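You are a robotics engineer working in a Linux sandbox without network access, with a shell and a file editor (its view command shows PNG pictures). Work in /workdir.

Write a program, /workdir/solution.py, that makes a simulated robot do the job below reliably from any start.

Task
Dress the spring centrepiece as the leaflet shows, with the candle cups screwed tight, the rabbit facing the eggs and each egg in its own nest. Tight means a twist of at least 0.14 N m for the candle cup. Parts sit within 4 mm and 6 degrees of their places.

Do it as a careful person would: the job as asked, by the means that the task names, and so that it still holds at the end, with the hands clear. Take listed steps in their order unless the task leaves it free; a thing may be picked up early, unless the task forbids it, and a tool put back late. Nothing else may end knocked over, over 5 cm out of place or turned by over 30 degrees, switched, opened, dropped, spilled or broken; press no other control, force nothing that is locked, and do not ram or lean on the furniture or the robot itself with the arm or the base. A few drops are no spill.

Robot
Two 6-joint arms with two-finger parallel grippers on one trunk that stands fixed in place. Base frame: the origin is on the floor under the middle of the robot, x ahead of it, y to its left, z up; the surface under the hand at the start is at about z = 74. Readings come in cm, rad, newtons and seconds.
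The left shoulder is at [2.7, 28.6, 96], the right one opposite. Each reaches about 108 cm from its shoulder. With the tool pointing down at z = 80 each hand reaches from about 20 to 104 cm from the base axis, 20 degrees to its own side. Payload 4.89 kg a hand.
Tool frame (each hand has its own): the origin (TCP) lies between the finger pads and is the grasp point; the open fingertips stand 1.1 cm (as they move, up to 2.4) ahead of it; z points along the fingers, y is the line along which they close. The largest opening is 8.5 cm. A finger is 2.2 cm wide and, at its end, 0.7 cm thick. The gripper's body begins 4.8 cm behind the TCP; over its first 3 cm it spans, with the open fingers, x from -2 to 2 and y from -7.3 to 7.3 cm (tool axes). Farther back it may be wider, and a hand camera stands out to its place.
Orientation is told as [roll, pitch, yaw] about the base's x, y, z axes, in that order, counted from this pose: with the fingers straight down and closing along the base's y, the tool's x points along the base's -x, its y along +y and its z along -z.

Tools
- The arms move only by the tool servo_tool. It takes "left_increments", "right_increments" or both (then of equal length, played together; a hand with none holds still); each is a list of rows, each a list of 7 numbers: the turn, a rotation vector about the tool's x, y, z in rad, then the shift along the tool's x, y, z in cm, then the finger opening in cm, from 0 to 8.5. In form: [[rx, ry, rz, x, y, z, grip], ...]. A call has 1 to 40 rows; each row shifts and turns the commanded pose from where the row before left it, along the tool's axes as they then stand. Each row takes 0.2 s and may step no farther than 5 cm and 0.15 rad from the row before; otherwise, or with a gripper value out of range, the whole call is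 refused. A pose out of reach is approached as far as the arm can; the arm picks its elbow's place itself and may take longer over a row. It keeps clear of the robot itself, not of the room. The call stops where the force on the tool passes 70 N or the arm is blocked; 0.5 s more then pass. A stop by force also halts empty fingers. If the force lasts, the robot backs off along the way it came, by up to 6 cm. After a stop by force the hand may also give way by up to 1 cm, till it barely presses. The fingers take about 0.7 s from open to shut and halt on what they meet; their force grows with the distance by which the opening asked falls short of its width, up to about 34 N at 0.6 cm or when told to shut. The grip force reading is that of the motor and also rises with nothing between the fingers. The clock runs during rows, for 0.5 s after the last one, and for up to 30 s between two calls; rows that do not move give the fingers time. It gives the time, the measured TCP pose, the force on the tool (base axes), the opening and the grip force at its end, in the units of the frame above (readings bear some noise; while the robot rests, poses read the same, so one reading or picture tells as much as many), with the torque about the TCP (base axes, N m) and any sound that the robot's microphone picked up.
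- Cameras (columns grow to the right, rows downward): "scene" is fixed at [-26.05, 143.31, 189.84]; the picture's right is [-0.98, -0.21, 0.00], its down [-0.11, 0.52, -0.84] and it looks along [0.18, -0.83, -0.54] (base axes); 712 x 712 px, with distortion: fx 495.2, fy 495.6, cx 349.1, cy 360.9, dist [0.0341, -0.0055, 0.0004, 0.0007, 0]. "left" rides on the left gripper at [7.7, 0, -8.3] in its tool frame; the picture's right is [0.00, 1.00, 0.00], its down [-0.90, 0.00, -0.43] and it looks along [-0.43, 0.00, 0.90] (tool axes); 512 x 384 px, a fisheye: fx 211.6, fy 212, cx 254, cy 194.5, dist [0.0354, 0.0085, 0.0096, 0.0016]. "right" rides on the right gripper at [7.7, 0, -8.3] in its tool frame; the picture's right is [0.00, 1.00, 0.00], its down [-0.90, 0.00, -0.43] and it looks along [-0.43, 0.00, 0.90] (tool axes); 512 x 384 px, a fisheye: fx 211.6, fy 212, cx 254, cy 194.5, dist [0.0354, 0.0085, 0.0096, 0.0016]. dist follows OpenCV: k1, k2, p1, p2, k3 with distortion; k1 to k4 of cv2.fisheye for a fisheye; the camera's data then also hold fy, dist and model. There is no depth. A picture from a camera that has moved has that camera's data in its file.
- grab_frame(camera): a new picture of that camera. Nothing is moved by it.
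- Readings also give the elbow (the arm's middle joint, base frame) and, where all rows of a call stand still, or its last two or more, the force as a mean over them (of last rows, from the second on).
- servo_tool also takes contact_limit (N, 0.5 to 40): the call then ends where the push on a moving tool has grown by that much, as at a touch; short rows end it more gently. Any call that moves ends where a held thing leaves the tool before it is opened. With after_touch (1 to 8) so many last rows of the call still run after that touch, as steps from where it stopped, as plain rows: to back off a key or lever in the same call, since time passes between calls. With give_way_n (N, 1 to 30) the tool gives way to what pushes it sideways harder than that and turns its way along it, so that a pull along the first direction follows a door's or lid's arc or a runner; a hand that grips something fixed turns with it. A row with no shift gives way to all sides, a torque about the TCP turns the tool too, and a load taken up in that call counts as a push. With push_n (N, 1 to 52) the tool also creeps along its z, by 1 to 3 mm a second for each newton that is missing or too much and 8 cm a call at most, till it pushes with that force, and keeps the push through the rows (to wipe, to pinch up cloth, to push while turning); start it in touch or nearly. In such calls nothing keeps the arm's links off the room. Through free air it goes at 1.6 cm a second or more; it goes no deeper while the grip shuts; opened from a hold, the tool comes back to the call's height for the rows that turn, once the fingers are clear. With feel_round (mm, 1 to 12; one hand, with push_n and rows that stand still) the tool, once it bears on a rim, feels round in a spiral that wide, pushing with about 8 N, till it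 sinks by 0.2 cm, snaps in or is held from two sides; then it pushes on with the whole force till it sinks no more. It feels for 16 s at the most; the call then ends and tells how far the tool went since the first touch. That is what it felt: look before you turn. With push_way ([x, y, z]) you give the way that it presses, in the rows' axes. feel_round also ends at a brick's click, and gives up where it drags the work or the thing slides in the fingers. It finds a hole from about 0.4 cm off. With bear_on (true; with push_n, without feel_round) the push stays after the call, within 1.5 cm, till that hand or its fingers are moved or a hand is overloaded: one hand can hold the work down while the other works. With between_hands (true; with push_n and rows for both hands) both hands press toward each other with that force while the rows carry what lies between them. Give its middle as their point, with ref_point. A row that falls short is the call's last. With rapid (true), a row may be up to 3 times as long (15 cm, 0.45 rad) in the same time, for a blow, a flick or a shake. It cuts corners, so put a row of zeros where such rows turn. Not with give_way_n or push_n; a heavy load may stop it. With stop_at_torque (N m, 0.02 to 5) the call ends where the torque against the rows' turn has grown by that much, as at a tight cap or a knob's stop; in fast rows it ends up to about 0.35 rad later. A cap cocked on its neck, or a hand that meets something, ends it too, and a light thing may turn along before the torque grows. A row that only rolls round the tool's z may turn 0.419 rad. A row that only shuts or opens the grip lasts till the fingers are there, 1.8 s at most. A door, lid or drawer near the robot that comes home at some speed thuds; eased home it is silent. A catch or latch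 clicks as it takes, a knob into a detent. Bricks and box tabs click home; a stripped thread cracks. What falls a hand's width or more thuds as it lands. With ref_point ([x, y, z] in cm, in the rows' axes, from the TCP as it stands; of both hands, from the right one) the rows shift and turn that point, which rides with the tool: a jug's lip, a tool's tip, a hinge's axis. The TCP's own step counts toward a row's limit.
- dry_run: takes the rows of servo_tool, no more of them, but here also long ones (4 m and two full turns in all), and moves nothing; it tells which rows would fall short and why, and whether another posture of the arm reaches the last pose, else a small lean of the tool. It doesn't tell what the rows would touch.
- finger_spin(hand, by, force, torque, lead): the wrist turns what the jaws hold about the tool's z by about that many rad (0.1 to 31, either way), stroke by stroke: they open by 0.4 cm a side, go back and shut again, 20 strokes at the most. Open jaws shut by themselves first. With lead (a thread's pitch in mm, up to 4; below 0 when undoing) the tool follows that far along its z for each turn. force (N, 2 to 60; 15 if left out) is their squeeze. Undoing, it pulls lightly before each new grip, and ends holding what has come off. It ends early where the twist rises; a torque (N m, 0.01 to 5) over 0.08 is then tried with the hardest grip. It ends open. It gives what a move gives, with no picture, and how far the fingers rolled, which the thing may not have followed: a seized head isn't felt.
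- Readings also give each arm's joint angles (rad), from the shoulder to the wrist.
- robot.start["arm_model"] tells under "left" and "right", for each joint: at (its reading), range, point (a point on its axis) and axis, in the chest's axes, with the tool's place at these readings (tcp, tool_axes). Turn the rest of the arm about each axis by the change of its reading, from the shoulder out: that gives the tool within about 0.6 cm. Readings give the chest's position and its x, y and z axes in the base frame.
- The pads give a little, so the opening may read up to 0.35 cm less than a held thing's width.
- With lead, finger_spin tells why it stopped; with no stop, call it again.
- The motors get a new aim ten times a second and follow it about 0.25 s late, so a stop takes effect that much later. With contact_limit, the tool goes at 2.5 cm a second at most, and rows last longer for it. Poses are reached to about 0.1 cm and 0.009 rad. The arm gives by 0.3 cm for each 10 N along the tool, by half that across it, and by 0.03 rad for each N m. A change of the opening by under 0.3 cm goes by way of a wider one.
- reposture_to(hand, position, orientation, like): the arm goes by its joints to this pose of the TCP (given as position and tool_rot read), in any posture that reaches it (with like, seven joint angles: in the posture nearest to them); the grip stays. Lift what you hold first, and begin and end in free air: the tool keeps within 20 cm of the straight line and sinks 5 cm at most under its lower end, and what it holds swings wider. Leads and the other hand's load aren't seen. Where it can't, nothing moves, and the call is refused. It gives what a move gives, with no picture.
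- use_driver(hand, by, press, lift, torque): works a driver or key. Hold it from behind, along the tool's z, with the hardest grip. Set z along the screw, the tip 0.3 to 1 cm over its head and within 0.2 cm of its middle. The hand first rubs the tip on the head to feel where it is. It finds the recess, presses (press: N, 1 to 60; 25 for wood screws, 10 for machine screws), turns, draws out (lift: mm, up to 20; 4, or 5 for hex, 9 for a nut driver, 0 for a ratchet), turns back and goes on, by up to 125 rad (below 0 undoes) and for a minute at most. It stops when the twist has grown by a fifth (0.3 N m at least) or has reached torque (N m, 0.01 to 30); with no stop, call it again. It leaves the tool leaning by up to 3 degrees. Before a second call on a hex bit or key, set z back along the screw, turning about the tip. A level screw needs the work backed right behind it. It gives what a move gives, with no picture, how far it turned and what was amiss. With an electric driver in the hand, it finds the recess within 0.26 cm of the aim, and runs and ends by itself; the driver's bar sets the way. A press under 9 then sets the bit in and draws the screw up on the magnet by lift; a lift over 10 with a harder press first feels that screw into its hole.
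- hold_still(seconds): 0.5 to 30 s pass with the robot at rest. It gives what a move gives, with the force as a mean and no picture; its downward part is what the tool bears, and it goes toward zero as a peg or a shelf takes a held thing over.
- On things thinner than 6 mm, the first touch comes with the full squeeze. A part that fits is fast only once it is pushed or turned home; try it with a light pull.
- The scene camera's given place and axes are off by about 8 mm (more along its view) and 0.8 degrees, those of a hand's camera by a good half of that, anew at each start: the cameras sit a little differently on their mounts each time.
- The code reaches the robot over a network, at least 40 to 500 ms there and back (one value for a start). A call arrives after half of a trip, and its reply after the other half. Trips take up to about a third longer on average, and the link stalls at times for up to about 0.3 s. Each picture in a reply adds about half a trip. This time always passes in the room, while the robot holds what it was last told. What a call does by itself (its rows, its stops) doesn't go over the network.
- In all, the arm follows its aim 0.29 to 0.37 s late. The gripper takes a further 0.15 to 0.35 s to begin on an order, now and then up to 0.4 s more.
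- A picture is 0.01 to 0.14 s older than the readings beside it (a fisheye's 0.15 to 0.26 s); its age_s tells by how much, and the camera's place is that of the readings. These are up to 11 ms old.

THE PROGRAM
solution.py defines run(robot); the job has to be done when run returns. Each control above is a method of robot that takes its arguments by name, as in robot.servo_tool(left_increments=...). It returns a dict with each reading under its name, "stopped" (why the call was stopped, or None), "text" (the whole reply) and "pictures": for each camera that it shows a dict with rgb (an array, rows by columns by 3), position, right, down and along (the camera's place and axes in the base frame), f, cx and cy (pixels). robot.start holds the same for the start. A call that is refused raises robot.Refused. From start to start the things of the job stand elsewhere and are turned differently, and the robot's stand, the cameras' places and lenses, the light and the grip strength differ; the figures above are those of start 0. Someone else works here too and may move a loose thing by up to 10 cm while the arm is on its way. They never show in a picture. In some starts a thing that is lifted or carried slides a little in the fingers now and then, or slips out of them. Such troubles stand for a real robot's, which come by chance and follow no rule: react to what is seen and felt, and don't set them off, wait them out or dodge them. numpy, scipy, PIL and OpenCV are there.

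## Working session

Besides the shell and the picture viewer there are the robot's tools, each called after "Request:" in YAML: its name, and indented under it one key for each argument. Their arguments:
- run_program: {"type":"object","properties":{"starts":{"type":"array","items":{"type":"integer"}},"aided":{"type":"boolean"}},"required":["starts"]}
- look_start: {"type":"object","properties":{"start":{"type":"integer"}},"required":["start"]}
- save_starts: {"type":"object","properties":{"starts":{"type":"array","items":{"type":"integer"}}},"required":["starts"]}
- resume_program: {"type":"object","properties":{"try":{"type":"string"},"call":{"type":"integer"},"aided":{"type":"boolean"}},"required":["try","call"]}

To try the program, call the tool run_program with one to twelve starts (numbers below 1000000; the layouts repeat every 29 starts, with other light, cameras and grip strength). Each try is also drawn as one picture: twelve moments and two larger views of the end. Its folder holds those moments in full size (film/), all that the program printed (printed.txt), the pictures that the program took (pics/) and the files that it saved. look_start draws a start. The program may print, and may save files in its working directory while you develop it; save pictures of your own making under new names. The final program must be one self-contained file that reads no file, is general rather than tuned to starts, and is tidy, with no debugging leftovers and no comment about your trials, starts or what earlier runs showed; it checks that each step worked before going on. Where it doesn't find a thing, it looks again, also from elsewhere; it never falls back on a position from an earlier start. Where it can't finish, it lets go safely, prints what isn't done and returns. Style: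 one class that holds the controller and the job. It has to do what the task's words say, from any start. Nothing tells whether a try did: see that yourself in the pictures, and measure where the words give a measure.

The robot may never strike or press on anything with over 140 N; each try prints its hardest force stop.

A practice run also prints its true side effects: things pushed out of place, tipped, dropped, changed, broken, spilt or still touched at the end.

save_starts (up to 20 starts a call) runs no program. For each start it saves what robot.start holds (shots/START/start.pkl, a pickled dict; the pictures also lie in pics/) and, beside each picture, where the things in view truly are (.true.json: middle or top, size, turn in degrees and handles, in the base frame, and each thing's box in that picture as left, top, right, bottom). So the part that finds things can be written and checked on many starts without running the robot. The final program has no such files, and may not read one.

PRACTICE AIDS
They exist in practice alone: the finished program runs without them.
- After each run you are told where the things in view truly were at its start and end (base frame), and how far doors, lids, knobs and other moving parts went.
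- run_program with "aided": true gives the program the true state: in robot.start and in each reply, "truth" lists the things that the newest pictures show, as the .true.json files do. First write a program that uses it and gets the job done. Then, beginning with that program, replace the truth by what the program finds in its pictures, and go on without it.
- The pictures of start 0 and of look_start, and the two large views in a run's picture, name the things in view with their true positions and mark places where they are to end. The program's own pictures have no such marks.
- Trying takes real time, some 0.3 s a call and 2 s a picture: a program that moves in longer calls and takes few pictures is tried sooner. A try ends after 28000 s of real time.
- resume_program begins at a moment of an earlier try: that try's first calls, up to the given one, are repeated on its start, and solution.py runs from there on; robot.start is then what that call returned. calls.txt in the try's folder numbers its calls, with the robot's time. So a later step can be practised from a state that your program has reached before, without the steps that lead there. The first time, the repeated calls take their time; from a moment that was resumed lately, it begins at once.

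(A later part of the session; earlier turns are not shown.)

```bash
cd /workdir && cat src/a_head.py src/b_shapes.py src/b_things.py
```

```text
"""Dress the spring centrepiece as its leaflet shows.

Both hand cameras are calibrated on the ringed holes of the moss bed. Every part is found by fitting its outline to
the pictures, taken with a grasp that is planned for reach and clearance, looked at in the fingers, set down by
touch and looked at once more in its place. Lengths are in cm, angles in rad, forces in N.
"""
import itertools
from types import SimpleNamespace as Record

import cv2
import numpy as np
from numpy.linalg import inv
from scipy.optimize import least_squares, linear_sum_assignment
from scipy.spatial import ConvexHull, cKDTree
from scipy.spatial.distance import cdist
from scipy.spatial.transform import Rotation

UP = np.array([0.0, 0.0, 1.0])
DOWN = np.diag([-1.0, 1.0, -1.0])
HANDS = ("left", "right")
SIDE = {"left": 1, "right": -1}
OTHER = {"left": "right", "right": "left"}


# ---------------------------------------------------------------- geometry

def unit(v):
    v = np.asarray(v, float)
    return v / (np.linalg.norm(v, axis=-1, keepdims=True) + 1e-12)


def turn(vector):
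    return cv2.Rodrigues(np.asarray(vector, float))[0]


def turn_vector(matrix):
    return Rotation.from_matrix(matrix).as_rotvec()


def yawed(angle):
    return turn(UP * angle)


def wrapped(angle):
    return (angle + np.pi) % (2 * np.pi) - np.pi


def swing(a, b):
    """The shortest turn from direction a to direction b, as a rotation vector."""
    normal = np.cross(a, b)
    return unit(normal) * np.arctan2(np.linalg.norm(normal), np.dot(a, b))


def frame(place, axes=None):
    pose = np.eye(4)
    pose[:3, 3] = place
    if axes is not None:
        pose[:3, :3] = axes
    return pose


def carried(pose, points):
    return np.asarray(points, float) @ pose[:3, :3].T + pose[:3, 3]


def shifted(pose, by):
    return frame(by) @ pose


def nudged(pose, step):
    """The pose shifted and turned in its own axes."""
    return pose @ frame(step[:3], turn(step[3:6]))


def pointing(place, yaw=0.0, pitch=0.0):
    """A tool pose with the fingers down, pitched about their closing line and then yawed."""
    return frame(place, yawed(yaw) @ turn([0, pitch, 0]) @ DOWN)


def heading(pose):
    return np.arctan2(pose[1, 0], pose[0, 0])


def lean(pose):
    return np.arccos(np.clip(pose[2, 2], -1, 1))


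def twist(a, b):
    return np.linalg.norm(turn_vector(a[:3, :3].T @ b[:3, :3]))


def gap(a, b):
    return np.linalg.norm(a[:3, 3] - b[:3, 3])


def grid(*axes):
    return np.stack(np.meshgrid(*axes, indexing="ij"), -1)


def lathe(profile, n=32):
    """Points on a body of revolution about z; the profile lists (radius, height)."""
    a = np.arange(n) * 2 * np.pi / n
    return np.vstack([np.c_[r * np.cos(a), r * np.sin(a), np.full(n, z)] for r, z in profile])


def ovoid(centre, radii, pitch=0.0):
    ball = lathe([(np.sin(a), np.cos(a)) for a in np.linspace(0, np.pi, 13)], 20)
    return (ball * radii) @ turn([0, pitch, 0]).T + centre


def block(x, y, z):
    return grid(x, y, z).reshape(-1, 3).astype(float)


def inside(polygon, points, margin=0.0):
    edge = np.roll(polygon, -1, 0) - polygon
    out = unit(np.c_[edge[:, 1], -edge[:, 0]])
    return (points @ out.T - (polygon * out).sum(1)).max(1) < margin


# ---------------------------------------------------------------- the bed and the hand

BED_TOP = 2.83
RINGS = np.array([(a, side * b, radius) for side in (1, -1) for a, b, radius in [
    (7.88, 15.2, 0.52), (7.88, 6.8, 0.52), (7.88, 4.2, 0.52), (3.49, 14.9, 0.62), (-6.6, 14.9, 0.62),
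    (-2.0, 12.2, 0.84), (-2.81, 6.25, 0.84), (-6.6, 9.39, 1.93), (-6.6, 3.12, 1.93)]] + [(2.18, 0, 3.08)])


def fingertip(width):
    """How far the fingertips stand ahead of the TCP at this opening."""
    return np.sqrt(5.7 ** 2 - (width / 2 - 0.55) ** 2) - 3.25


def gripper_pieces(width):
    """Convex pieces of the gripper that its own camera can see, in the tool frame."""
    tip, y = fingertip(width), width / 2
    pieces = [block([-2.1, 2.1], np.linspace(-2.6, 2.6, 5), [-4.8, -8])]
    for s in (1, -1):
        knuckle = block([-1.6, 1.6], [s * y, s * (y + 2.3)], [tip - 3.9, tip - 5])
        pieces.append(np.vstack([block([-1.15, 1.15], [s * y, s * (y + 0.8)], [tip]),
                                 block([-1.15, 1.15], [s * y, s * (y + 1.5)], [tip - 1.2, tip - 4.2])]))
        pieces.append(np.vstack([knuckle, block([-2, 2], s * np.linspace(1.5, 7.3, 4), [-6.8])]))
        pieces.append(block([-2, 2], s * np.linspace(1.5, 7.5, 4), [-6.8, -9.5]))
    return pieces


# ---------------------------------------------------------------- the things

# Shades of each material from dark to light, as they look when the table's wood has its middle shade.
TINTS = {
    "wood": [(120, 82, 50), (197, 145, 93), (252, 205, 145)],
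    "moss": [(75, 90, 35), (135, 153, 65), (190, 205, 100)],
    "paper": [(150, 135, 125), (215, 205, 205), (250, 250, 250)],
    "paint": [(135, 112, 96), (211, 200, 200), (250, 245, 245)],
    "wax": [(140, 108, 82), (238, 212, 188), (255, 250, 235)],
    "brass": [(75, 52, 20), (150, 105, 35), (249, 200, 92), (250, 250, 190), (245, 250, 250)],
    "fur": [(62, 38, 22), (112, 70, 40), (160, 108, 72)],
    "turf": [(70, 66, 42), (139, 133, 99)],
    "bark": [(70, 44, 25), (120, 80, 54)],
    "box": [(28, 36, 16), (62, 82, 30), (100, 130, 68)],
    "leaf": [(45, 54, 20), (100, 105, 41)],
    "carrot": [(115, 48, 16), (190, 95, 42), (250, 150, 85)],
    "twine": [(85, 65, 45), (165, 130, 92)],
    "pink": [(160, 78, 70), (255, 171, 191)],
    "blue": [(85, 95, 100), (140, 185, 232)],
    "yellow": [(170, 120, 27), (250, 222, 96)],
    "green": [(115, 125, 62), (182, 231, 154)],
}


def skin(pieces, step):
    """Points about a step apart on the faces of these convex pieces."""
    points = []
    for piece in pieces:
        faces = ConvexHull(piece).equations
        nodes = block(*[np.linspace(a, b, int((b - a) / step) + 2) for a, b in zip(piece.min(0), piece.max(0))])
        out = nodes @ faces[:, :3].T + faces[:, 3]
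        near = np.abs(out.max(1)) < 0.55 * step
        points.append((nodes - faces[out.argmax(1), :3] * out.max(1)[:, None])[near])
    return np.vstack(points)


def grasps(point, width, backs, tilts, yaws=(0,), skews=(0,), spare=1.0, cost=0.0):
    """Ways to grip a thing at a point: the TCP stays back from it, and the tool tilts either way from the thing's axis."""
    return [Record(tool=nudged(pointing(point, yaw, np.radians(tilt)), [0, 0, -back, 0, 0, skew]), point=point,
                   width=width, opening=width + spare, cost=cost + abs(back - backs[0]) + abs(skew))
            for yaw, back, skew, tilt in itertools.product(yaws, backs, skews, sorted({*tilts, *np.negative(tilts)}))]


def make_kind(name, pieces, tints, core, holds=(), turns=24, rims=(), roam=1.2, rests=(), racked=0.0, seat=0.0,
              mouth=BED_TOP, wobble=0.02, play=(0.34, 0.08), crisp=1.0):
    """A kind of thing: convex pieces about its lowest point, with z up as it stands in the bed.

    core is a point well inside its main colour, and roam how far that colour's peak may lie from it. turns tells
    how many turns about z look alike, rims are rings seen inside its outline, rests the ways in which it may lie.
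    Its lowest point waits at the height racked, meets its place at mouth and ends at seat. wobble is how far a
    fitted lean may be off, and play how far it may seem shifted and turned when it sits in its place. crisp is
    below 1 if its outline shows less clearly than most.
    """
    corners = np.vstack(pieces)
    middle = (corners.min(0) + corners.max(0)) / 2
    radius = np.linalg.norm(corners - middle, axis=1).max()
    return Record(name=name, pieces=pieces, tints=tints, core=np.array(core, float), holds=holds, turns=turns,
                  rims=list(rims), roam=roam, rests=[turn(rest) for rest in rests], racked=racked, seat=seat, mouth=mouth,
                  wobble=wobble, play=np.array(play), crisp=crisp, middle=middle, radius=radius, corners=corners,
                  cloud=skin(pieces, max(0.6, radius / 28)))


def rabbit_pieces():
    pair = lambda x, y, z, radii, pitch: [ovoid([x, s * y, z], radii, pitch) for s in (1, -1)]
    body = [lathe([(2.73, 0), (2.73, 1.17)]), ovoid([-0.94, 0, 3.61], [2.73, 2.21, 2.48]),
            ovoid([0.22, 0, 5.91], [1.67, 1.62, 2.42], 0.1), ovoid([-3.64, 0, 2.42], [0.61, 0.64, 0.66]),
            *pair(-1.12, 1.64, 2.88, [1.92, 1.11, 1.62], 0.05), *pair(1.78, 0.73, 4.68, [0.45, 0.37, 1.37], -0.25)]
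    head = [ovoid([0.74, 0, 8.34], [1.79, 1.42, 1.59]), ovoid([2.0, 0, 8.18], [0.89, 0.75, 0.72]),
            *pair(-1.41, 0.92, 8.68, [1.93, 0.47, 0.7], -0.26)]
    return body + [carried(frame([0, -0.08, 0], yawed(0.34)), piece) for piece in head]


def fence_pieces():
    picket = np.vstack([block([-0.4, 0.4], [-0.6, 0.6], [1.6, 6.65]), block([-0.4, 0.4], [0], [7.4])])
    return ([picket + [0, y, 0] for y in (-4.2, -2.1, 0, 2.1, 4.2)]
            + [block([-0.22, 0.22], [-4.95, 4.95], [z, z + 0.8]) for z in (2.5, 5.0)]
            + [lathe([(0.32, 0), (0.32, 1.7)], 12) + [0, y, 0] for y in (-4.2, 4.2)])


def leaflet_pieces():
    side = lambda corners: np.array([(x, y, z) for x, z in corners for y in np.linspace(-20.8, 20.8, 3)])
    return [side([(0, 0), (0.3, 0), (15, 25.7), (15.3, 25.7)]), side([(0.3, 0), (7.5, 12.5), (18.8, 0)])]


def candle(name, height):
    holds = (grasps([0, 0, height - 2.5], 4.0, (0, 1.2), TILTS + (90,))
             + grasps([0, 0, 2.5], 4.0, (1.2,), (90, 120, 135), cost=1.0))
    return make_kind(name, [lathe([(2.0, 0), (2.0, height)])], ["wax"], [0, 0, height / 2], holds, roam=2.0,
                     rests=[LYING, [0, 0.8, 0]], seat=4.67, mouth=6.15)


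def egg(colour):
    profile = [(0.57, 0), (1.04, 0.3), (1.47, 0.8), (1.63, 1.4), (1.68, 2), (1.63, 2.6), (1.48, 3.2), (1.22, 3.8),
               (0.87, 4.3), (0.38, 4.6), (0.05, 4.7)]
    holds = (grasps([0, 0, 2.1], 3.35, (1.65, 1.3), TILTS + (90, 115))
             + grasps([0, 0, 2.2], 3.55, (1.5,), (70, 90, 110), skews=(0.5, -0.5)))
    return make_kind(colour + " egg", [lathe(profile)], [colour], [0, 0, 2.2], holds, rests=[[0, 1.74, 0], [0, 1.0, 0]],
                     seat=1.7, wobble=0.08, play=(0.45, 0.12))


LYING, TILTS = [0, np.pi / 2, 0], (0, 15, 30, 45, 57, 70)
TALL, SHORT = candle("tall candle", 10.5), candle("short candle", 7.0)
GREEN, YELLOW, BLUE, PINK = (egg(colour) for colour in ("green", "yellow", "blue", "pink"))
BALL = make_kind("boxwood ball", [ovoid([0, 0, 5.8], 1.85), lathe([(0.4, 0), (0.4, 4.2)], 12)], ["box", "bark"], [0, 0, 5.8],
                 grasps([0, 0, 5.8], 3.6, (1.2, 1.55), (0, 20, 35, 45, 55, 70, 90, 120))
                 + grasps([0, 0, 5.8], 3.6, (1.4,), (70, 90), skews=(0.6, -0.6))
                 + grasps([0, 0, 5.8], 3.6, (1.8,), (90,), skews=(0, 0.3, -0.3), spare=0.7, cost=3.0)
                 + grasps([0, 0, 2.6], 0.8, (1.5, 1.95), (90,), spare=0.7, cost=1.5)
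                 + grasps([0, 0, 1.2], 0.8, (1.5,), (115, 135), cost=3.0),
                 roam=0.8, rests=[[0, tilt, 0] for tilt in (1.57, 0.75, 1.3, 1.85, 2.35)], racked=0.8, seat=1.0,
                 play=(0.45, 0.09))
CARROT = make_kind("carrot", [lathe([(0.3, 0), (0.69, 2), (0.85, 3.5), (0.91, 4.4), (0.78, 5.0)], 16),
                              lathe([(0.25, 5), (0.58, 7.35)], 12)], ["carrot", "leaf"], [0, 0, 3.7],
                   grasps([0, 0, 4.3], 1.8, (1.1, 1.9, 2.15), TILTS + (90,)), rests=[[0, 1.42, 0]], racked=0.8, seat=1.0)
CUP = make_kind("candle cup", [lathe([(2.4, 1.35), (2.53, 1.6), (2.53, 3.2)]), lathe([(1.45, 0), (1.45, 0.4), (0.8, 1.35)])],
                ["brass"], [0, 0, 2.2], grasps([0, 0, 2.4], 5.0, (0.45, 1.2), TILTS),
                rims=[lathe([ring]) for ring in ((2.53, 3.2), (2.13, 3.1), (2.13, 1.77))], roam=1.6,
                rests=[[0, 0.9, 0], LYING], seat=3.33, mouth=4.1, wobble=0.04, play=(0.4, 0.12), crisp=0.82)
RABBIT = make_kind("rabbit", rabbit_pieces(), ["fur", "turf"], [-0.4, 0, 4.8],
                   grasps([0.6, 0, 6.2], 3.35, (1.2,), (0, 15, 30, 45), (0, np.pi), spare=2.4)
                   + grasps([-0.7, 0, 4.3], 5.8, (1.4,), (30, 45, 60, 90), (np.pi / 2, -np.pi / 2), spare=1.8, cost=2.0)
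                   + grasps([0, 0, 0.6], 5.45, (1.3,), (90, 110), (1.1, 1.57, 2.0), cost=3.0),
                   turns=1, roam=2.0, rests=[[1.64, 0.52, 0], [-1.65, 0.36, 0], [0.94, -1.28, 0], LYING], seat=2.03,
                   play=(0.34, 0.055))
FENCE = make_kind("fence", fence_pieces(), ["paint"], [0, 0, 4.5],
                  grasps([0, 0, 5.5], 0.8, (0.5, 1.5), (0, 15, 30, 45), (np.pi / 2,), spare=1.2)
                  + grasps([0, 2.1, 5.5], 0.8, (0.8,), (0, 15), (np.pi / 2, -np.pi / 2), spare=1.2, cost=1.0)
                  + grasps([0, 2.4, 4.5], 5.8, (1.6,), (90,), skews=(np.pi / 2, -np.pi / 2)),
                  turns=2, roam=3.6, rests=[[0, tilt, 0] for tilt in (1.57, 0.5, 1.2, 1.95)], racked=1.0, seat=1.2)
SPOOL = make_kind("spool", [lathe([(3.2, 0), (4.0, 1.2), (4.0, 5.8), (3.2, 7.0)])], ["twine"], [0, 0, 3.5], roam=2.0,
                  crisp=0.8)
LEAFLET = make_kind("leaflet", leaflet_pieces(), ["paper"], [3, 0, 4], turns=1)

# The leaflet's steps in their order: what goes where on the bed (ahead of its middle, to the left) and facing how.
STEPS = [(CUP, 2.4, -7.8, 0), (CUP, 2.4, 7.8, 0),
         (FENCE, 7.88, -11, 0), (FENCE, 7.88, 0, 0), (FENCE, 7.88, 11, 0),
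         (RABBIT, 2.18, 0, np.pi),
         (CARROT, -2.0, 12.2, 0), (CARROT, -2.81, 6.25, 0), (CARROT, -2.81, -6.25, 0), (CARROT, -2.0, -12.2, 0),
         (BALL, 3.49, 14.9, 0), (BALL, 3.49, -14.9, 0), (BALL, -6.6, 14.9, 0), (BALL, -6.6, -14.9, 0),
         (GREEN, -6.6, -9.39, 0), (YELLOW, -6.6, -3.12, 0), (BLUE, -6.6, 3.12, 0), (PINK, -6.6, 9.39, 0),
         (SHORT, 2.4, -7.8, 0), (TALL, 2.4, 7.8, 0)]
STOCK = [(SPOOL, 1), (CARROT, 4), (BALL, 4), (GREEN, 1), (YELLOW, 1), (BLUE, 1), (PINK, 1), (FENCE, 3), (RABBIT, 1),
         (TALL, 1), (SHORT, 1), (CUP, 2)]
```

```bash
cd /workdir && cat src/d_fit.py src/e_find.py; cat dev/lib.py dev/fake.py dev/hooks.py
```

```text
# ---------------------------------------------------------------- outlines

NOTHING = np.zeros((0, 4))


def outline(kind, pose, eye, step=0.3):
    """Points on a thing's outline as seen from the eye, and the outline's normals, in the base frame."""
    eye = (eye - pose[:3, 3]) @ pose[:3, :3]
    depth = np.linalg.norm(kind.middle - eye)
    look = (kind.middle - eye) / depth
    across = unit(np.cross(look, [0.31, 0.57, 0.76]))
    plane = np.array([across, np.cross(look, across)]).T
    flatten = lambda p: (p - eye) @ plane * depth / np.maximum((p - eye) @ look, 1.0)[:, None]
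    hulls, ends, owners = [], [], []
    for i, piece in enumerate(kind.pieces + kind.rims):
        flat = flatten(piece)
        order = cv2.convexHull(flat.astype(np.float32), returnPoints=False)[:, 0]
        hulls.append(flat[order])
        loop = piece[np.append(order, order[0])]
        run = np.append(0, np.cumsum(np.linalg.norm(np.diff(flat[np.append(order, order[0])], axis=0), axis=1)))
        n = max(4, int(run[-1] / step))
        at = np.interp((np.arange(n) + 0.5) * run[-1] / n, run, np.arange(len(run)))
        ends.append(np.c_[loop[at.astype(int)], loop[at.astype(int) + 1], at % 1])
        owners += [i] * n
    ends, owners = np.vstack(ends), np.array(owners)
    a, b = ends[:, :3], ends[:, 3:6]
    points = a + (b - a) * ends[:, 6:]
    flat, keep = flatten(points), np.ones(len(points), bool)
    for i, hull in enumerate(hulls[:len(kind.pieces)]):
        keep &= (owners == i) | (owners >= len(kind.pieces)) | ~inside(hull, flat, 0.05)
    if kind.rims:
        keep &= (owners < len(hulls) - 1) | inside(hulls[-2], flat, -0.12)
    return carried(pose, points[keep]), unit(np.cross(b - eye, a - eye))[keep] @ pose[:3, :3].T


def hidden(eye, points, spheres):
    """Which of the points lie behind any of the spheres (x, y, z, radius)."""
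    rays, to = unit(points - eye), spheres[:, :3] - eye
    far = np.linalg.norm(to, axis=1) + 1e-6
    axis = unit(rays.mean(0))
    cone = np.arccos(np.clip((rays @ axis).min(), -1, 1)) + np.arcsin(np.minimum(spheres[:, 3] / far, 1))
    near = to @ axis > far * np.cos(np.minimum(cone, np.pi))
    along = rays @ to[near].T
    return ((far[near] ** 2 - along ** 2 < spheres[near, 3] ** 2) & (along > 0)
            & (along < np.linalg.norm(points - eye, axis=1)[:, None] - 0.8)).any(1)


def facing(eye, points, normal):
    """How large a flat patch looks from the eye: the cosine of its slant over its distance."""
    ray = eye - points.mean(0)
    return ray @ normal / (ray @ ray)


def find_edges(view, kind, points, normals, reach):
    """For each outline point: how far out along its normal the picture has an edge, how clear it is, and px per cm."""
    pixels = project(view, points)
    way = (project(view, points + 0.02 * normals) - pixels) / 0.02
    scale = np.linalg.norm(way, axis=1) + 1e-6
    span = max(2.0, reach * np.median(scale))
    t = np.arange(-int(2 * span) - 5, int(2 * span) + 4) / 2
    lines = pixels[:, None] + t[:, None] * unit(way)[:, None]
    line = sample(view.tones, lines)
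    jump = np.linalg.norm(line[:, 6:] - line[:, 2:-4], axis=2)
    own = 0.35 + 0.65 * np.minimum(sample(likeness(view, kind.tints), lines)[:, 1:-7] / 130, 1)
    t = t[4:-2]
    peak = (jump[:, 1:-1] >= jump[:, 2:]) & (jump[:, 1:-1] > jump[:, :-2])
    merit = np.sqrt(jump[:, 1:-1]) * peak * own * np.exp(-0.5 * (t[1:-1] / span * 1.3) ** 2)
    rows, k = np.arange(len(points)), merit.argmax(1)
    a, b, c = (jump[rows, k + i] for i in range(3))
    clear = np.clip((b - 0.03) / 0.12, 0, 1) * (merit.max(1) > 0) * own[rows, k]
    return (t[k + 1] + 0.5 * peak_offset(a, b, c)) / scale, clear, scale


def draw_to_edges(kind, pose, views, slack, blockers, floor, reaches, axes):
    """Move an outline onto the edges in the pictures, looking for them within each of the reaches in turn."""
    moved = np.zeros(6)
    for reach in reaches:
        middle = carried(pose, kind.middle)
        normal, pull = np.diag(1 / np.square(slack)), -moved / np.square(slack)
        hits = shown = merit = 0.0
        for view in views:
            eye = view.pose[:3, 3]
            points, normals = outline(kind, pose, eye, max(0.3, kind.radius / 25))
            visible = sees(view, points) & (points[:, 2] > floor) & ~hidden(eye, points, blockers)
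            if visible.sum() < 6:
                continue
            out, clear, scale = find_edges(view, kind, points[visible], normals[visible], reach)
            rows = np.c_[normals @ axes, np.cross(points - middle, normals) @ axes][visible]
            noise = np.hypot(0.5 / scale, 0.06 + kind.radius / 300)
            weight = clear / (1 + (out / np.maximum(noise, 0.5 * reach)) ** 2) ** 2 / noise ** 2 / 3
            normal, pull = normal + rows.T @ (rows * weight[:, None]), pull + rows.T @ (weight * out)
            matched = clear * np.exp(-0.5 * (out / (1.5 * noise)) ** 2)
            hits, shown = hits + matched.sum() / len(points), shown + visible.mean()
            merit += (matched - 0.3).sum()
        step = np.linalg.solve(normal, pull)
        moved += step
        pose = frame(middle + axes @ step[:3], turn(axes @ step[3:])) @ shifted(pose, -middle)
    return Record(pose=pose, score=hits / max(shown, 0.4) / kind.crisp, shown=shown, merit=merit, views=views)


def fit(kind, pose, views, slack, blockers=NOTHING, floor=-np.inf, reach=0.8, axes=np.eye(3)):
    """Fit a thing's outline to pictures. slack: how far it may shift along the axes and turn about them."""
    reaches = [reach] + [r for r in (1.2, 0.8, 0.5, 0.3, 0.2, 0.15) if kind.radius / 60 < r < reach]
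    fits = [draw_to_edges(kind, pose, views, slack, blockers, floor, reaches, axes)]
    if kind.rims:
        # Rings inside one another can settle a wall's thickness off, so start again all round.
        fits += [draw_to_edges(kind, shifted(fits[0].pose, by), views, slack, blockers, floor, (0.25, 0.2, 0.15), axes)
                 for by in lathe([(0.38, 0)], 6)]
    found = max(fits, key=lambda found: found.merit)
    if kind.turns == 24:
        axis = found.pose[:3, 2]
        spin = np.arctan2(axis[1], axis[0]) if lean(found.pose) > 0.15 else 0.0
        found.pose = frame(found.pose[:3, 3], turn(swing(UP, axis)) @ yawed(spin))
    return found


def insight(kind, pose, eye, blockers):
    """What a picture from the eye would tell about the place of a thing's foot and its turn, as an information matrix."""
    points, normals = outline(kind, pose, eye, 0.5)
    rows = np.c_[normals, np.cross(points - pose[:3, 3], normals)][~hidden(eye, points, blockers)]
    return rows.T @ rows / (0.01 + (np.linalg.norm(eye - pose[:3, 3]) / 250) ** 2)


def is_absent(kind, pose, views, blockers, floor):
    """Whether the pictures plainly show a thing's spot without the thing."""
    found = draw_to_edges(kind, pose, views, [0.5, 0.5, 0.2, 0.03, 0.03, 0.1], blockers, floor, (0.6, 0.3, 0.2), np.eye(3))
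    return found.shown > 0.45 and found.score < 0.3


def sweep(kind, pose, views, shifts, band):
    """The shift at which the outline best parts the thing's colours from others: that contrast, and the pose."""
    total = np.zeros(len(shifts))
    for view in views:
        points, normals = outline(kind, pose, view.pose[:3, 3], max(0.5, kind.radius / 12))
        visible = sees(view, points)
        if visible.sum() > 5:
            pixels = project(view, points[visible])
            slopes = project(view, points[visible, None] + np.eye(3)) - pixels[:, None]
            out = band * np.einsum("nk,nkp->np", normals[visible], slopes)
            pixels = (pixels + np.tensordot(shifts, slopes, (1, 1))).astype(np.float32)
            inner, outer = (sample(likeness(view, kind.tints), pixels + s * out.astype(np.float32)) for s in (-1, 1))
            total += (inner.sum(1) - 0.8 * outer.sum(1)) / 255
    return total.max(), shifted(pose, shifts[total.argmax()])


def best_views(views, point, count):
    """The nearest views that have this point in the picture."""
    around = point + 1.5 * np.vstack([np.eye(3), -np.eye(3)])
    rank = lambda view: np.linalg.norm(view.pose[:3, 3] - point) / (sees(view, around).mean() + 0.01)
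    return [view for view in sorted(views, key=rank)[:count] if sees(view, around).any()]


# ---------------------------------------------------------------- finding things

def evidence(views, spots, blur=0.7):
    """A function that tells, for each spot, how well the pictures agree that a material is there."""
    pixels = [project(view, spots).astype(np.float32) for view in views]
    weights = [(sample(view.free, p) * (40 / np.linalg.norm(spots - view.pose[:3, 3], axis=-1)) ** 3).astype(np.float32)
               for view, p in zip(views, pixels)]
    sigmas = [blur * view.focal[0] / (view.pose[2, 3] - spots[..., 2].mean()) for view in views]
    return lambda picture: sum(w * sample(cv2.GaussianBlur(picture(view).astype(np.float32), (0, 0), sigma), p)
                               for view, p, w, sigma in zip(views, pixels, weights, sigmas)) / (sum(weights) + 0.1)


def find_table(views, height):
    """The lowest and the highest corner of the wooden table top."""
    spots = grid(np.arange(10, 135, 0.5), np.arange(-100, 100, 0.5), [height])[:, :, 0]
    wood = evidence(views, spots, 0.3)(lambda view: nearness(view, "wood")) > 0.15
    _, labels, stats, _ = cv2.connectedComponentsWithStats(
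        cv2.morphologyEx(wood.astype(np.uint8), cv2.MORPH_OPEN, np.ones((5, 5))))
    patch = spots[np.isin(labels, 1 + np.flatnonzero(stats[1:, cv2.CC_STAT_AREA] > 600))]
    return (patch.min(0), patch.max(0)) if len(patch) else None


def find_leaflet(views, bed):
    """The leaflet's stand, which faces the robot from behind the bed."""
    shifts = block(np.arange(9, 36, 0.8), np.arange(-14, 14, 0.8), [0])
    _, pose = max((sweep(LEAFLET, frame(bed[:3, 3], yawed(yaw)), views, shifts, 1.0) for yaw in (-0.06, 0, 0.06)),
                  key=lambda trial: trial[0])
    return fit(LEAFLET, pose, views, [2, 2, 0.01, 0.001, 0.001, 0.1], reach=2.0)


def over_table(view, table, leaflet):
    """Mask of the pixels that show the table top or what is on it, without the leaflet."""
    if "table" not in view.maps:
        corners = block(*np.transpose(table)[:2], table[0][2:])[[0, 1, 3, 2, 0]]
        border = np.vstack([np.linspace(a, b, 40) for a, b in zip(corners, corners[1:])])
        mask = cv2.fillPoly(np.zeros_like(view.free), [np.round(project(view, border)).astype(np.int32)], 1)
        slices = [np.clip(piece, [-99, y, 0], [99, y + 4, 99]) for piece in LEAFLET.pieces for y in np.arange(-21, 21, 4)]
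        view.maps["table"] = mask * view.free * ~silhouette(view, [carried(leaflet, piece) for piece in slices], 2)
    return view.maps["table"]


def postures(kind, fallen):
    """The turns in which a thing may be found: standing, or lying in any of its ways."""
    yaws = np.arange(24) * np.pi / 12
    standing = [yawed(yaw) for yaw in yaws[:24 // kind.turns]]
    return standing + [yawed(yaw) @ rest for rest in kind.rests for yaw in yaws if fallen]


def spins(kind):
    """Turns about its own axis from which to start fitting a thing that may have twisted."""
    return [0, -0.35, 0.35] if kind.turns == 1 else [0]


def end_for_end(kind, pose):
    return pose @ frame(2 * kind.middle[2] * UP, DOWN)


def floor_for(kind, pose, height):
    """The height below which a thing is hidden, where it stands in a hole."""
    return height + BED_TOP if lean(pose) < 0.15 and (kind.racked or pose[2, 3] > height + 0.6) else -np.inf


def refit(kind, pose, views, height, blockers, reach=0.8):
    """Fit a thing that is at rest, making use of the table or the rack where it stands on one."""
    floor = floor_for(kind, pose, height)
    if lean(pose) < 0.15 and abs(pose[2, 3] - height - kind.racked) < 0.6:
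        pose = frame([*pose[:2, 3], height + kind.racked], yawed(heading(pose)))
        tilting = 0.02 if kind.racked else 0.001
        return fit(kind, pose, views, [2, 2, 0.01, tilting, tilting, 0.5], blockers, floor, reach)
    return fit(kind, pose, views, [2, 2, 0.5, 0.2, 0.2, 0.5], blockers, floor, reach)


def recognise(kind, spot, fallen, views, height, blockers):
    """The best fit of a thing whose core lies near the spot: first roughly, then about the core that was found."""
    views = best_views(views, spot, 3)
    best = Record(pose=frame(spot - kind.core), score=0.0, shown=0.0, merit=0.0, views=views)
    for roam, offset in ((kind.roam, 0.0), (0.4, 0.13)):
        step = max(0.4, roam / 7)
        across = np.arange(-roam, roam + 0.01, step)
        trials = []
        for axes in yawed(offset) @ postures(kind, fallen):
            pose = frame(spot - axes @ kind.core, axes)
            foot = carried(pose, kind.corners)[:, 2].min() - height
            levels = (0, 0.9, 1.8, 2.7) if fallen else (kind.racked,)
            levels = [level - foot for level in levels if abs(level - foot) < roam + (0.6 if fallen else 2.5)]
            if levels:
                trials.append(sweep(kind, pose, views, block(across, across, levels), max(0.3, 0.6 * step)))
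        trials.sort(key=lambda trial: -trial[0])
        for contrast, pose in trials[:3] + [trial for trial in trials[3:] if lean(trial[1]) < 0.15][:1]:
            found = refit(kind, pose, views, height, blockers, 2.5 * step) if contrast > 2 else best
            best = found if found.merit > best.merit else best
        spot = carried(best.pose, kind.core)
        if not 0.3 < best.score < 0.78 or len(trials) == 1:
            break
    if best.score > 0.3 and lean(best.pose) > 0.8:
        best = max(best, refit(kind, end_for_end(kind, best.pose), views, height, blockers), key=lambda found: found.merit)
    return best


def as_blockers(things):
    """Spheres that stand for these things where they may hide something."""
    clouds = [np.c_[carried(thing.pose, thing.kind.cloud), np.full(len(thing.kind.cloud), 0.45)] for thing in things]
    return np.vstack([NOTHING] + clouds)


def is_filled(point, things):
    """Whether the point lies inside any of these things."""
    return any((ConvexHull(piece).equations @ inv(thing.pose) @ np.append(point, 1)).max() < 0
               for thing in things if gap(thing.pose, frame(point)) < 2 * thing.kind.radius for piece in thing.kind.pieces)


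def search(kind, count, fallen, views, spots, strength, height, known):
    """The best fits of up to count things of a kind, tried where its colour is strongest and no known thing is."""
    blockers = as_blockers(known)
    taken = cKDTree(np.vstack([blockers[:, :3], -UP] + [carried(thing.pose, thing.kind.core) for thing in known]))
    spots, strength = spots[strength > 0.15], strength[strength > 0.15]
    strength[taken.query(spots, distance_upper_bound=1.6)[0] < 1.5] = 0
    fits = []
    for tries in range(count + 14):
        if not strength.any() or sum(found.score > 0.68 for found in fits) >= count and tries > count:
            break
        spot = spots[strength.argmax()]
< truncated lines 275-277 >
...(found.pose, kind.core), carried(found.pose, kind.cloud)
        plain = found.score > 0.5 and found.shown > 0.7
        if plain and np.mean(taken.query(cloud)[0] < 0.6) < 0.45 and not is_filled(core, known):
            footprint = cKDTree(cloud[:, :2])
            strength[footprint.query(spots[:, :2], distance_upper_bound=1.6)[0] < 1.5] = 0
            rivals = [other for other in fits if np.linalg.norm(carried(other.pose, kind.core) - core) < 2.5]
            fits = [other for other in fits if all(other is not rival for rival in rivals)]
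            fits.append(max(rivals + [found], key=lambda found: found.merit))
    return sorted(fits, key=lambda found: -found.score)[:count]


def candle_top(kind, pose):
    """Points on the top of a candle, clear of its edge."""
    disc = block(*[np.arange(-1.35, 1.36, 0.15)] * 2, [2 * kind.middle[2]])
    return carried(pose, disc[np.hypot(disc[:, 0], disc[:, 1]) < 1.4])


def mottle(view, points):
    """How far the brightness at these points of a face strays from smooth shading."""
    pixels = project(view, points)
    u, v = (pixels - pixels.mean(0)).T
    light, smooth = sample(view.tones[..., 0], pixels), np.c_[np.ones(len(u)), u, v, u * u, u * v, v * v]
    return np.std(light - smooth @ np.linalg.lstsq(smooth, light, rcond=None)[0])


import pickle,glob,os,sys,time
ROOT='/workdir'
for f in sorted(glob.glob(ROOT+'/src/[a-r]_*.py')): exec(compile(open(f).read(),f,'exec'))
np.set_printoptions(precision=2,suppress=True,linewidth=170)
def dataset(s):
    return pickle.load(open(sorted(glob.glob(f'{ROOT}/runs/0[01][0-9]_start{s}/data.pkl'))[-1],'rb'))
def truth(d):
    T={}
    for e in d:
        t=e['truth']; t=t['things'] if isinstance(t,dict) else t
        for x in t or []: T[(x['name'],tuple(x['centre']))]=x
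    return list(T.values())
def calibrated(s):
    f=f'{ROOT}/dev/cache/cal{s}.pkl'; d=dataset(s)
    if not os.path.exists(f):
        os.makedirs(ROOT+'/dev/cache',exist_ok=True)
        tb=[t for t in truth(d) if 'bed' in t['name']][0]
        bed0=frame([*tb['centre'][:2],74],yawed(np.radians(tb['yaw']+90)))
        vs=[make_view(e['pic'],e['hand'],e['mount'],{e['hand']:(e['tool'],e['width'])}) for e in d]
        m0={e['hand']:e['mount'] for e in d}
        rs=[find_rings(v,bed0,1.5,0.036) for v in vs]
        def un(p): return {h:nudged(m0[h],p[6*i:6*i+6]) for i,h in enumerate(HANDS)},frame(bed0[:3,3]+[p[12],p[13],0],bed0[:3,:3]@yawed(p[14]))
        def res(p):
            m,bed=un(p); e=[]
            for v,r in zip(vs,rs):
                v.pose=v.tool@m[v.hand]
                if len(r.numbers)>3: e.append(ring_errors(v,r,bed))
            return np.concatenate(e)
        pickle.dump(un(least_squares(res,np.zeros(15),loss='soft_l1',f_scale=.3).x),open(f,'wb'))
    m,bed=pickle.load(open(f,'rb'))
    vs=[make_view(e['pic'],e['hand'],m[e['hand']],{e['hand']:(e['tool'],e['width'])}) for e in d]
    for v,e in zip(vs,d): v.tag=e['tag']
    return vs,bed,truth(d),m
def tile(ims,n,name='a'):
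    ims=list(ims)
    while len(ims)%n: ims.append(ims[0]*0)
    cv2.imwrite(f'{ROOT}/dev/{name}.png',np.clip(np.vstack([np.hstack(ims[i:i+n]) for i in range(0,len(ims),n)]),0,255).astype(np.uint8)[...,::-1])
STAND=[2,2,1e-3,1e-3,1e-3,1.]; FREE=[2,2,2,.5,.5,.5]
def crop(v,body,pose,half=None,size=240,others=()):
    c=carried(pose,body.middle); e=v.pose[:3,3]; l=unit(c-e); half=half or body.radius+1
    r=unit(np.cross(l,UP+[.01,0,0])); dn=np.cross(l,r)
    g=grid(*[np.linspace(-half,half,size)]*2); im=np.ascontiguousarray(sample(v.rgb,project(v,c+g[...,:1]*dn+g[...,1:]*r)))
    for b,p in [(body,pose),*others]:
        pts,n=outline(b,p,e,.2); q=e+(pts-e)*(np.linalg.norm(c-e)/((pts-e)@l))[:,None]-c
        for a in q: cv2.circle(im,(int(round((a@r/half+1)*(size-1)/2)),int(round((a@dn/half+1)*(size-1)/2))),0,(0,255,255),-1)
    return im
def nearest(vs,p,n=4):
    ok=[v for v in vs if sample(v.free,project(v,np.array([p]*2)))[0]>.99]
    return sorted(ok,key=lambda v:np.linalg.norm(v.pose[:3,3]-p))[:n]
def xviews(run,s):
    m,bed=pickle.load(open(f'{ROOT}/dev/cache/cal{s}.pkl','rb')); d=pickle.load(open(f'{ROOT}/runs/{run}_start{s}/x.pkl','rb'))
    vs=[make_view(e['pic'],e['hand'],m[e['hand']],{e['hand']:(e['tool'],e['width'])}) for e in d]
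    for v,e in zip(vs,d): v.tag=e['tag']; v.tools=e['tools']; v.truth=e['truth']
    return vs,bed
KIND={k.name:k for k in [CARROT,BALL,GREEN,YELLOW,BLUE,PINK,FENCE,RABBIT,TALL,SHORT,SPOOL,CUP,LEAFLET]}
def world(s):
    w=pickle.load(open(f'{ROOT}/dev/cache/world{s}.pkl','rb')); w['things']=[Record(kind=KIND[n],pose=p) for n,p in w['things']]; return w
import json

class Run:
    def __init__(s,name):
        s.casts={}; s.dir=f'{ROOT}/runs/{name}'; s.rec=pickle.load(open(s.dir+'/records.pkl','rb'))
        fs=[f for f in sorted(glob.glob(s.dir+'/pics/*.png'),key=lambda f:int(os.path.basename(f).split('_')[0])) if not os.path.basename(f).startswith('000')]
        fs=fs[len(fs)-len(s.rec):]
        s.by={r['n']:(r,f) for r,f in zip(s.rec,fs)}
    def cast(s,hand):
        if hand not in s.casts:
            c=np.zeros(3)
            for _ in range(2): c=np.median([s.view(r['n'],c).cast for r in s.rec[:16] if r['hand']==hand],0)
            s.casts[hand]=c
        return s.casts[hand]
    def view(s,n,cast=None):
        r,f=s.by[n]; pic=json.load(open(f[:-4]+'.json')); pic['rgb']=cv2.imread(f)[...,::-1].copy()
        v=make_view(pic,r['hand'],r['mount'] if n>50 else [x for x in s.rec if x['hand']==r['hand']][-1]['mount'],s.cast(r['hand']) if cast is None else cast,r['grippers']); v.n=n; v.rec=r
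        v.things=[Record(kind=KIND[k],pose=p) for k,p in r['things']]; return v
    def show(s,ns,cols=3,scale=1,name='a'):
        ims=[]
        for n in ns:
            im=cv2.resize(s.view(n).rgb,None,fx=scale,fy=scale); cv2.putText(im,str(n),(4,16),0,.6,(255,255,0),2); ims.append(im)
        tile(ims,cols,name)
def zoom(v,c,half=7,size=300):
    c=np.array(c,float); e=v.pose[:3,3]; l=unit(c-e)
    r=unit(np.cross(l,UP+[.01,0,0])); dn=np.cross(l,r)
    g=grid(*[np.linspace(-half,half,size)]*2); im=np.ascontiguousarray(sample(v.rgb,project(v,c+g[...,:1]*dn+g[...,1:]*r)))
    cv2.putText(im,str(v.n),(4,16),0,.6,(255,255,0),2); return im
exec(open('/workdir/dev/lib.py').read()); exec(open('/workdir/src/s_job.py').read())
def offline(s):
    class Rb: Refused=ValueError; start=pickle.load(open(f'/workdir/shots/{s}/start.pkl','rb'))
    return Centrepiece(Rb)
def at_record(name,n):
    R=Run(name); s=int(name.split('start')[1])%29; c=offline(s); v=R.view(n); r=v.rec
    c.bed=r['bed']; c.height=c.bed[2,3]; c.table=r.get('table') or world(s)['table']
    c.mounts={h:[x for x in R.rec if x['hand']==h][-1]['mount'] for h in HANDS}
    for t in v.things:
        if t.kind is LEAFLET: c.leaflet.pose=t.pose
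        else: [o for o in c.things if o.kind is t.kind and o.pose is None][0].pose=t.pose
    first=[x for x in R.rec if x['n']>50][0]
    c.solids=furniture(c.table)+racks([Record(kind=KIND[k],pose=p) for k,p in first['things']],c.height)
    for h,(T,w) in r['grippers'].items(): c.aim[h]=T; c.grip[h]=w; c.reading[h+'_position']=T[:3,3]; c.reading[h+'_tool_rot']=Rotation.from_matrix(T[:3,:3]@DOWN).as_euler('xyz'); c.reading[h+'_width']=w
    if r['held']:
        _,_,h,t=min((np.linalg.norm(carried(t.pose,t.kind.core)-T[:3,3]),id(t),h,t) for t in c.known() if t.kind.name==r['held'] for h,(T,w) in r['grippers'].items())
        c.held=Record(hand=h,thing=t,pose=inv(c.aim[h])@t.pose,width=r['grippers'][h][1],opening=r['grippers'][h][1]+1)
    return c


# ================================================================ development only
import pickle, time, traceback, resource
np.set_printoptions(precision=2, suppress=True, linewidth=200)
_log = open('log.txt', 'w'); _crops = []; _records = []
def say(*a): print(*a, file=_log, flush=True)
def _crop(v, kind, pose, label, size=150):
    c=carried(pose,kind.middle); e=v.pose[:3,3]; l=unit(c-e); half=kind.radius+1.2
    r=unit(np.cross(l,UP+[.01,0,0])); dn=np.cross(l,r)
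    g=grid(*[np.linspace(-half,half,size)]*2); im=np.ascontiguousarray(sample(v.rgb,project(v,c+g[...,:1]*dn+g[...,1:]*r)))
    pts,n=outline(kind,pose,e,.3); q=e+(pts-e)*(np.linalg.norm(c-e)/((pts-e)@l))[:,None]-c
    for a in q: cv2.circle(im,(int(round((a@r/half+1)*(size-1)/2)),int(round((a@dn/half+1)*(size-1)/2))),0,(0,255,255),-1)
    cv2.putText(im,label,(1,10),0,.36,(255,255,0),1); _crops.append(im)
def _sheet():
    for k in range(0,len(_crops),70):
        ims=_crops[k:k+70]
        while len(ims)%10: ims.append(ims[0]*0)
        cv2.imwrite(f'sheet{k//70}.jpg',np.vstack([np.hstack(ims[i:i+10]) for i in range(0,len(ims),10)])[...,::-1])
    pickle.dump(_records,open('records.pkl','wb'))
_fit=fit; _last=[None]
def fit(*a,**k):
    _last[0]=_fit(*a,**k); return _last[0]
def _err(kind,pose,goal):
    i=aligned(kind,pose,goal); return '%s %s'%(carried(pose,kind.core)-carried(i,kind.core),np.round(np.degrees(turn_vector(pose[:3,:3]@i[:3,:3].T)),1))
class Dev(Centrepiece):
    n=0
    def at(self): return '[%d %.0f]'%(self.n,self.reading['t'])
    def call(self,name,**k):
        self.n+=1
        try: return super().call(name,**k)
        except self.robot.Refused as e: say(self.at(),'REFUSED',name,e); raise
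        finally:
            r=self.reading; o={a:b for a,b in k.items() if 'incr' not in a and a not in('seconds','push_way')}
            h=k.get('hand') or ('left' if 'left_increments' in k else 'right')
            snd=[l for l in r.get('text','').split('\n') if 'sound' in l.lower() or 'heard' in l.lower()]
            if (r['stopped'] and not ('contact_limit' in o and o['contact_limit']==4 and 'as much as was asked' in r['stopped'])) or name=='finger_spin' or 'push_n' in o or snd:
                say(self.at(),'  ',name,h,o,r['stopped'],r[h+'_wrist_force'],r[h+'_width'],r.get('fingers rolled') if name=='finger_spin' else '',self.tool(h)[:3,3],snd or '')
    def play(self,hand,poses,**o):
        r=super().play(hand,poses,**o)
        if not o and gap(self.tool(hand),poses[-1])>1:
            say(self.at(),'SHORT',hand,poses[-1][:3,3],poses[-1][:3,2],self.tool(hand)[:3,3],self.tool(hand)[:3,2],self.reading[hand+'_joint angles'],self.tool(OTHER[hand])[:3,3],self.reading['text'][:400].replace('\n',' | '))
            pickle.dump((hand,poses,dict(self.aim)),open('short%d.pkl'%self.n,'wb'))
        return r
    def look(self,*hands):
        vs=super().look(*hands)
        for v in vs:
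            self.n+=1; v.n=self.n
            _records.append(dict(n=self.n,aim=dict(self.aim),grip=dict(self.grip),table=self.table,hand=v.hand,pose=v.pose,grippers=v.grippers,bed=self.bed,mount=self.mounts[v.hand],things=[(t.kind.name,t.pose) for t in self.known()],held=self.held and self.held.thing.kind.name))
        return vs
    def get_bearings(self):
        super().get_bearings()
        say(self.at(),'bed',self.bed[:3,3],'%.2f'%np.degrees(heading(self.bed)),'missing',[t.kind.name for t in self.things if t.pose is None],'cpu %.0f'%time.process_time())
        for t in self.things:
            if t.pose is not None: _crop(t.views[0],t.kind,t.pose,t.kind.name)
    def find_missing(self,views,fallen,near=None):
        m=[t for t in self.things if t.pose is None]; super().find_missing(views,fallen,near)
        if fallen:
            for t in m:
                say(self.at(),'SEARCH',t.kind.name,near,None if t.pose is None else (carried(t.pose,t.kind.core),round(np.degrees(lean(t.pose)))))
                if t.pose is not None: _crop(t.views[0],t.kind,t.pose,'%d found'%self.n)
    def plan(self,thing,place):
        p=super().plan(thing,place); tl=lambda T:np.degrees(np.arccos(min(1,-T[2,2])))
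        say(self.at(),'PLAN',thing.kind.name,thing.pose[:3,3],'lean %.0f'%np.degrees(lean(thing.pose)),p.hand,'RELAY' if p.place is not place else '',p.place.pose[:3,3],'cost %.1f tilt %.0f %.0f room %.1f %.1f'%(p.cost,tl(p.pick.tool),tl((p.put or p.pick).tool),p.pick.room,(p.put or p.pick).room),'cpu %.0f'%time.process_time())
        return p
    def approach(self,thing,plan):
        b=thing.pose; look=self.look; seen=[]
        self.look=lambda *h:(seen.extend(look(*h)),seen[-len(h):])[1]
        try: r=super().approach(thing,plan)
        finally: del self.look
        say(self.at(),'  near %.2f'%_last[0].score,None if thing.pose is None else _err(thing.kind,thing.pose,b),'' if r is not None else 'AGAIN')
        _crop(seen[0],thing.kind,thing.pose if len(seen)==1 else b,'%d near'%seen[0].n)
        return r
    def pick(self,thing,plan,tool):
        super().pick(thing,plan,tool); say(self.at(),'  width',self.held.width,self.reading[plan.hand+'_width'])
    def hand_over(self,place):
        say(self.at(),'  HAND OVER from',self.held.hand); self.note=''; r=super().hand_over(place); say(self.at(),'  HAND OVER done',self.held.width,self.reading['left_wrist_force'],self.reading['right_wrist_force']); return r
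    def follow_bed(self,views):
        b=self.bed; super().follow_bed(views)
        self.note='bed %s %s'%((inv(b)@self.bed)[:2,3],'LOST' if self.bed_lost else '')
    def check_neighbours(self,thing,views):
        r=super().check_neighbours(thing,views)
        if not r: say(self.at(),'  NEIGHBOUR moved')
        return r
    def attempt(self,step,*a):
        r=super().attempt(step,*a)
        if r is not None: say(self.at(),'TROUBLE',step.__name__,repr(r))
        return r
    def review(self):
        say(self.at(),'REVIEW'); super().review()
    def lose(self,thing):
        say(self.at(),'  lose',thing.kind.name,thing.pose[:3,3]); super().lose(thing)
    def fit_held(self,views):
        t=self.held.thing; b=t.pose; f=super().fit_held(views)
        say(self.at(),'  held %.2f/%.1f'%(f.score,f.shown),_err(t.kind,t.pose,b),self.note)
        for v in views: _crop(v,t.kind,t.pose,'%d held %.2f'%(v.n,f.score))
        return f
    def lower(self,place,tool,feel):
        t=self.held.thing; h=self.held.hand; r=super().lower(place,tool,feel)
        say(self.at(),'  lower',r if r else 'FAILED',(inv(self.bed)@t.pose)[:3,3]-place.pose[:3,3],self.reading[h+'_wrist_force'])
        return r
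    def measure(self,thing,place,views):
        f=super().measure(thing,place,views)
        say(self.at(),'  inspect',thing.kind.name,f.good if f.good else 'FAILED','%.2f/%.1f'%(f.score,f.shown),_err(thing.kind,f.pose,self.bed@place.pose))
        for v in views[:1 if thing.place and f.good else 2]: _crop(v,thing.kind,f.pose,'%d in %.2f'%(getattr(v,'n',0),f.score))
        return f
    def fill(self,place):
        if LIMIT and self.n>LIMIT: raise KeyboardInterrupt
        super().fill(place)
def run(robot):
    d=Dev(robot)
    try: PREPARE(d); d.run()
    except KeyboardInterrupt: print('limit')
    except Exception: traceback.print_exc(); say(traceback.format_exc())
    finally:
        _sheet(); print(d.at(),'cpu %.0f mem %d'%(time.process_time(),resource.getrusage(0).ru_maxrss/1024))
LIMIT=1100
PREPARE=lambda d:None
```

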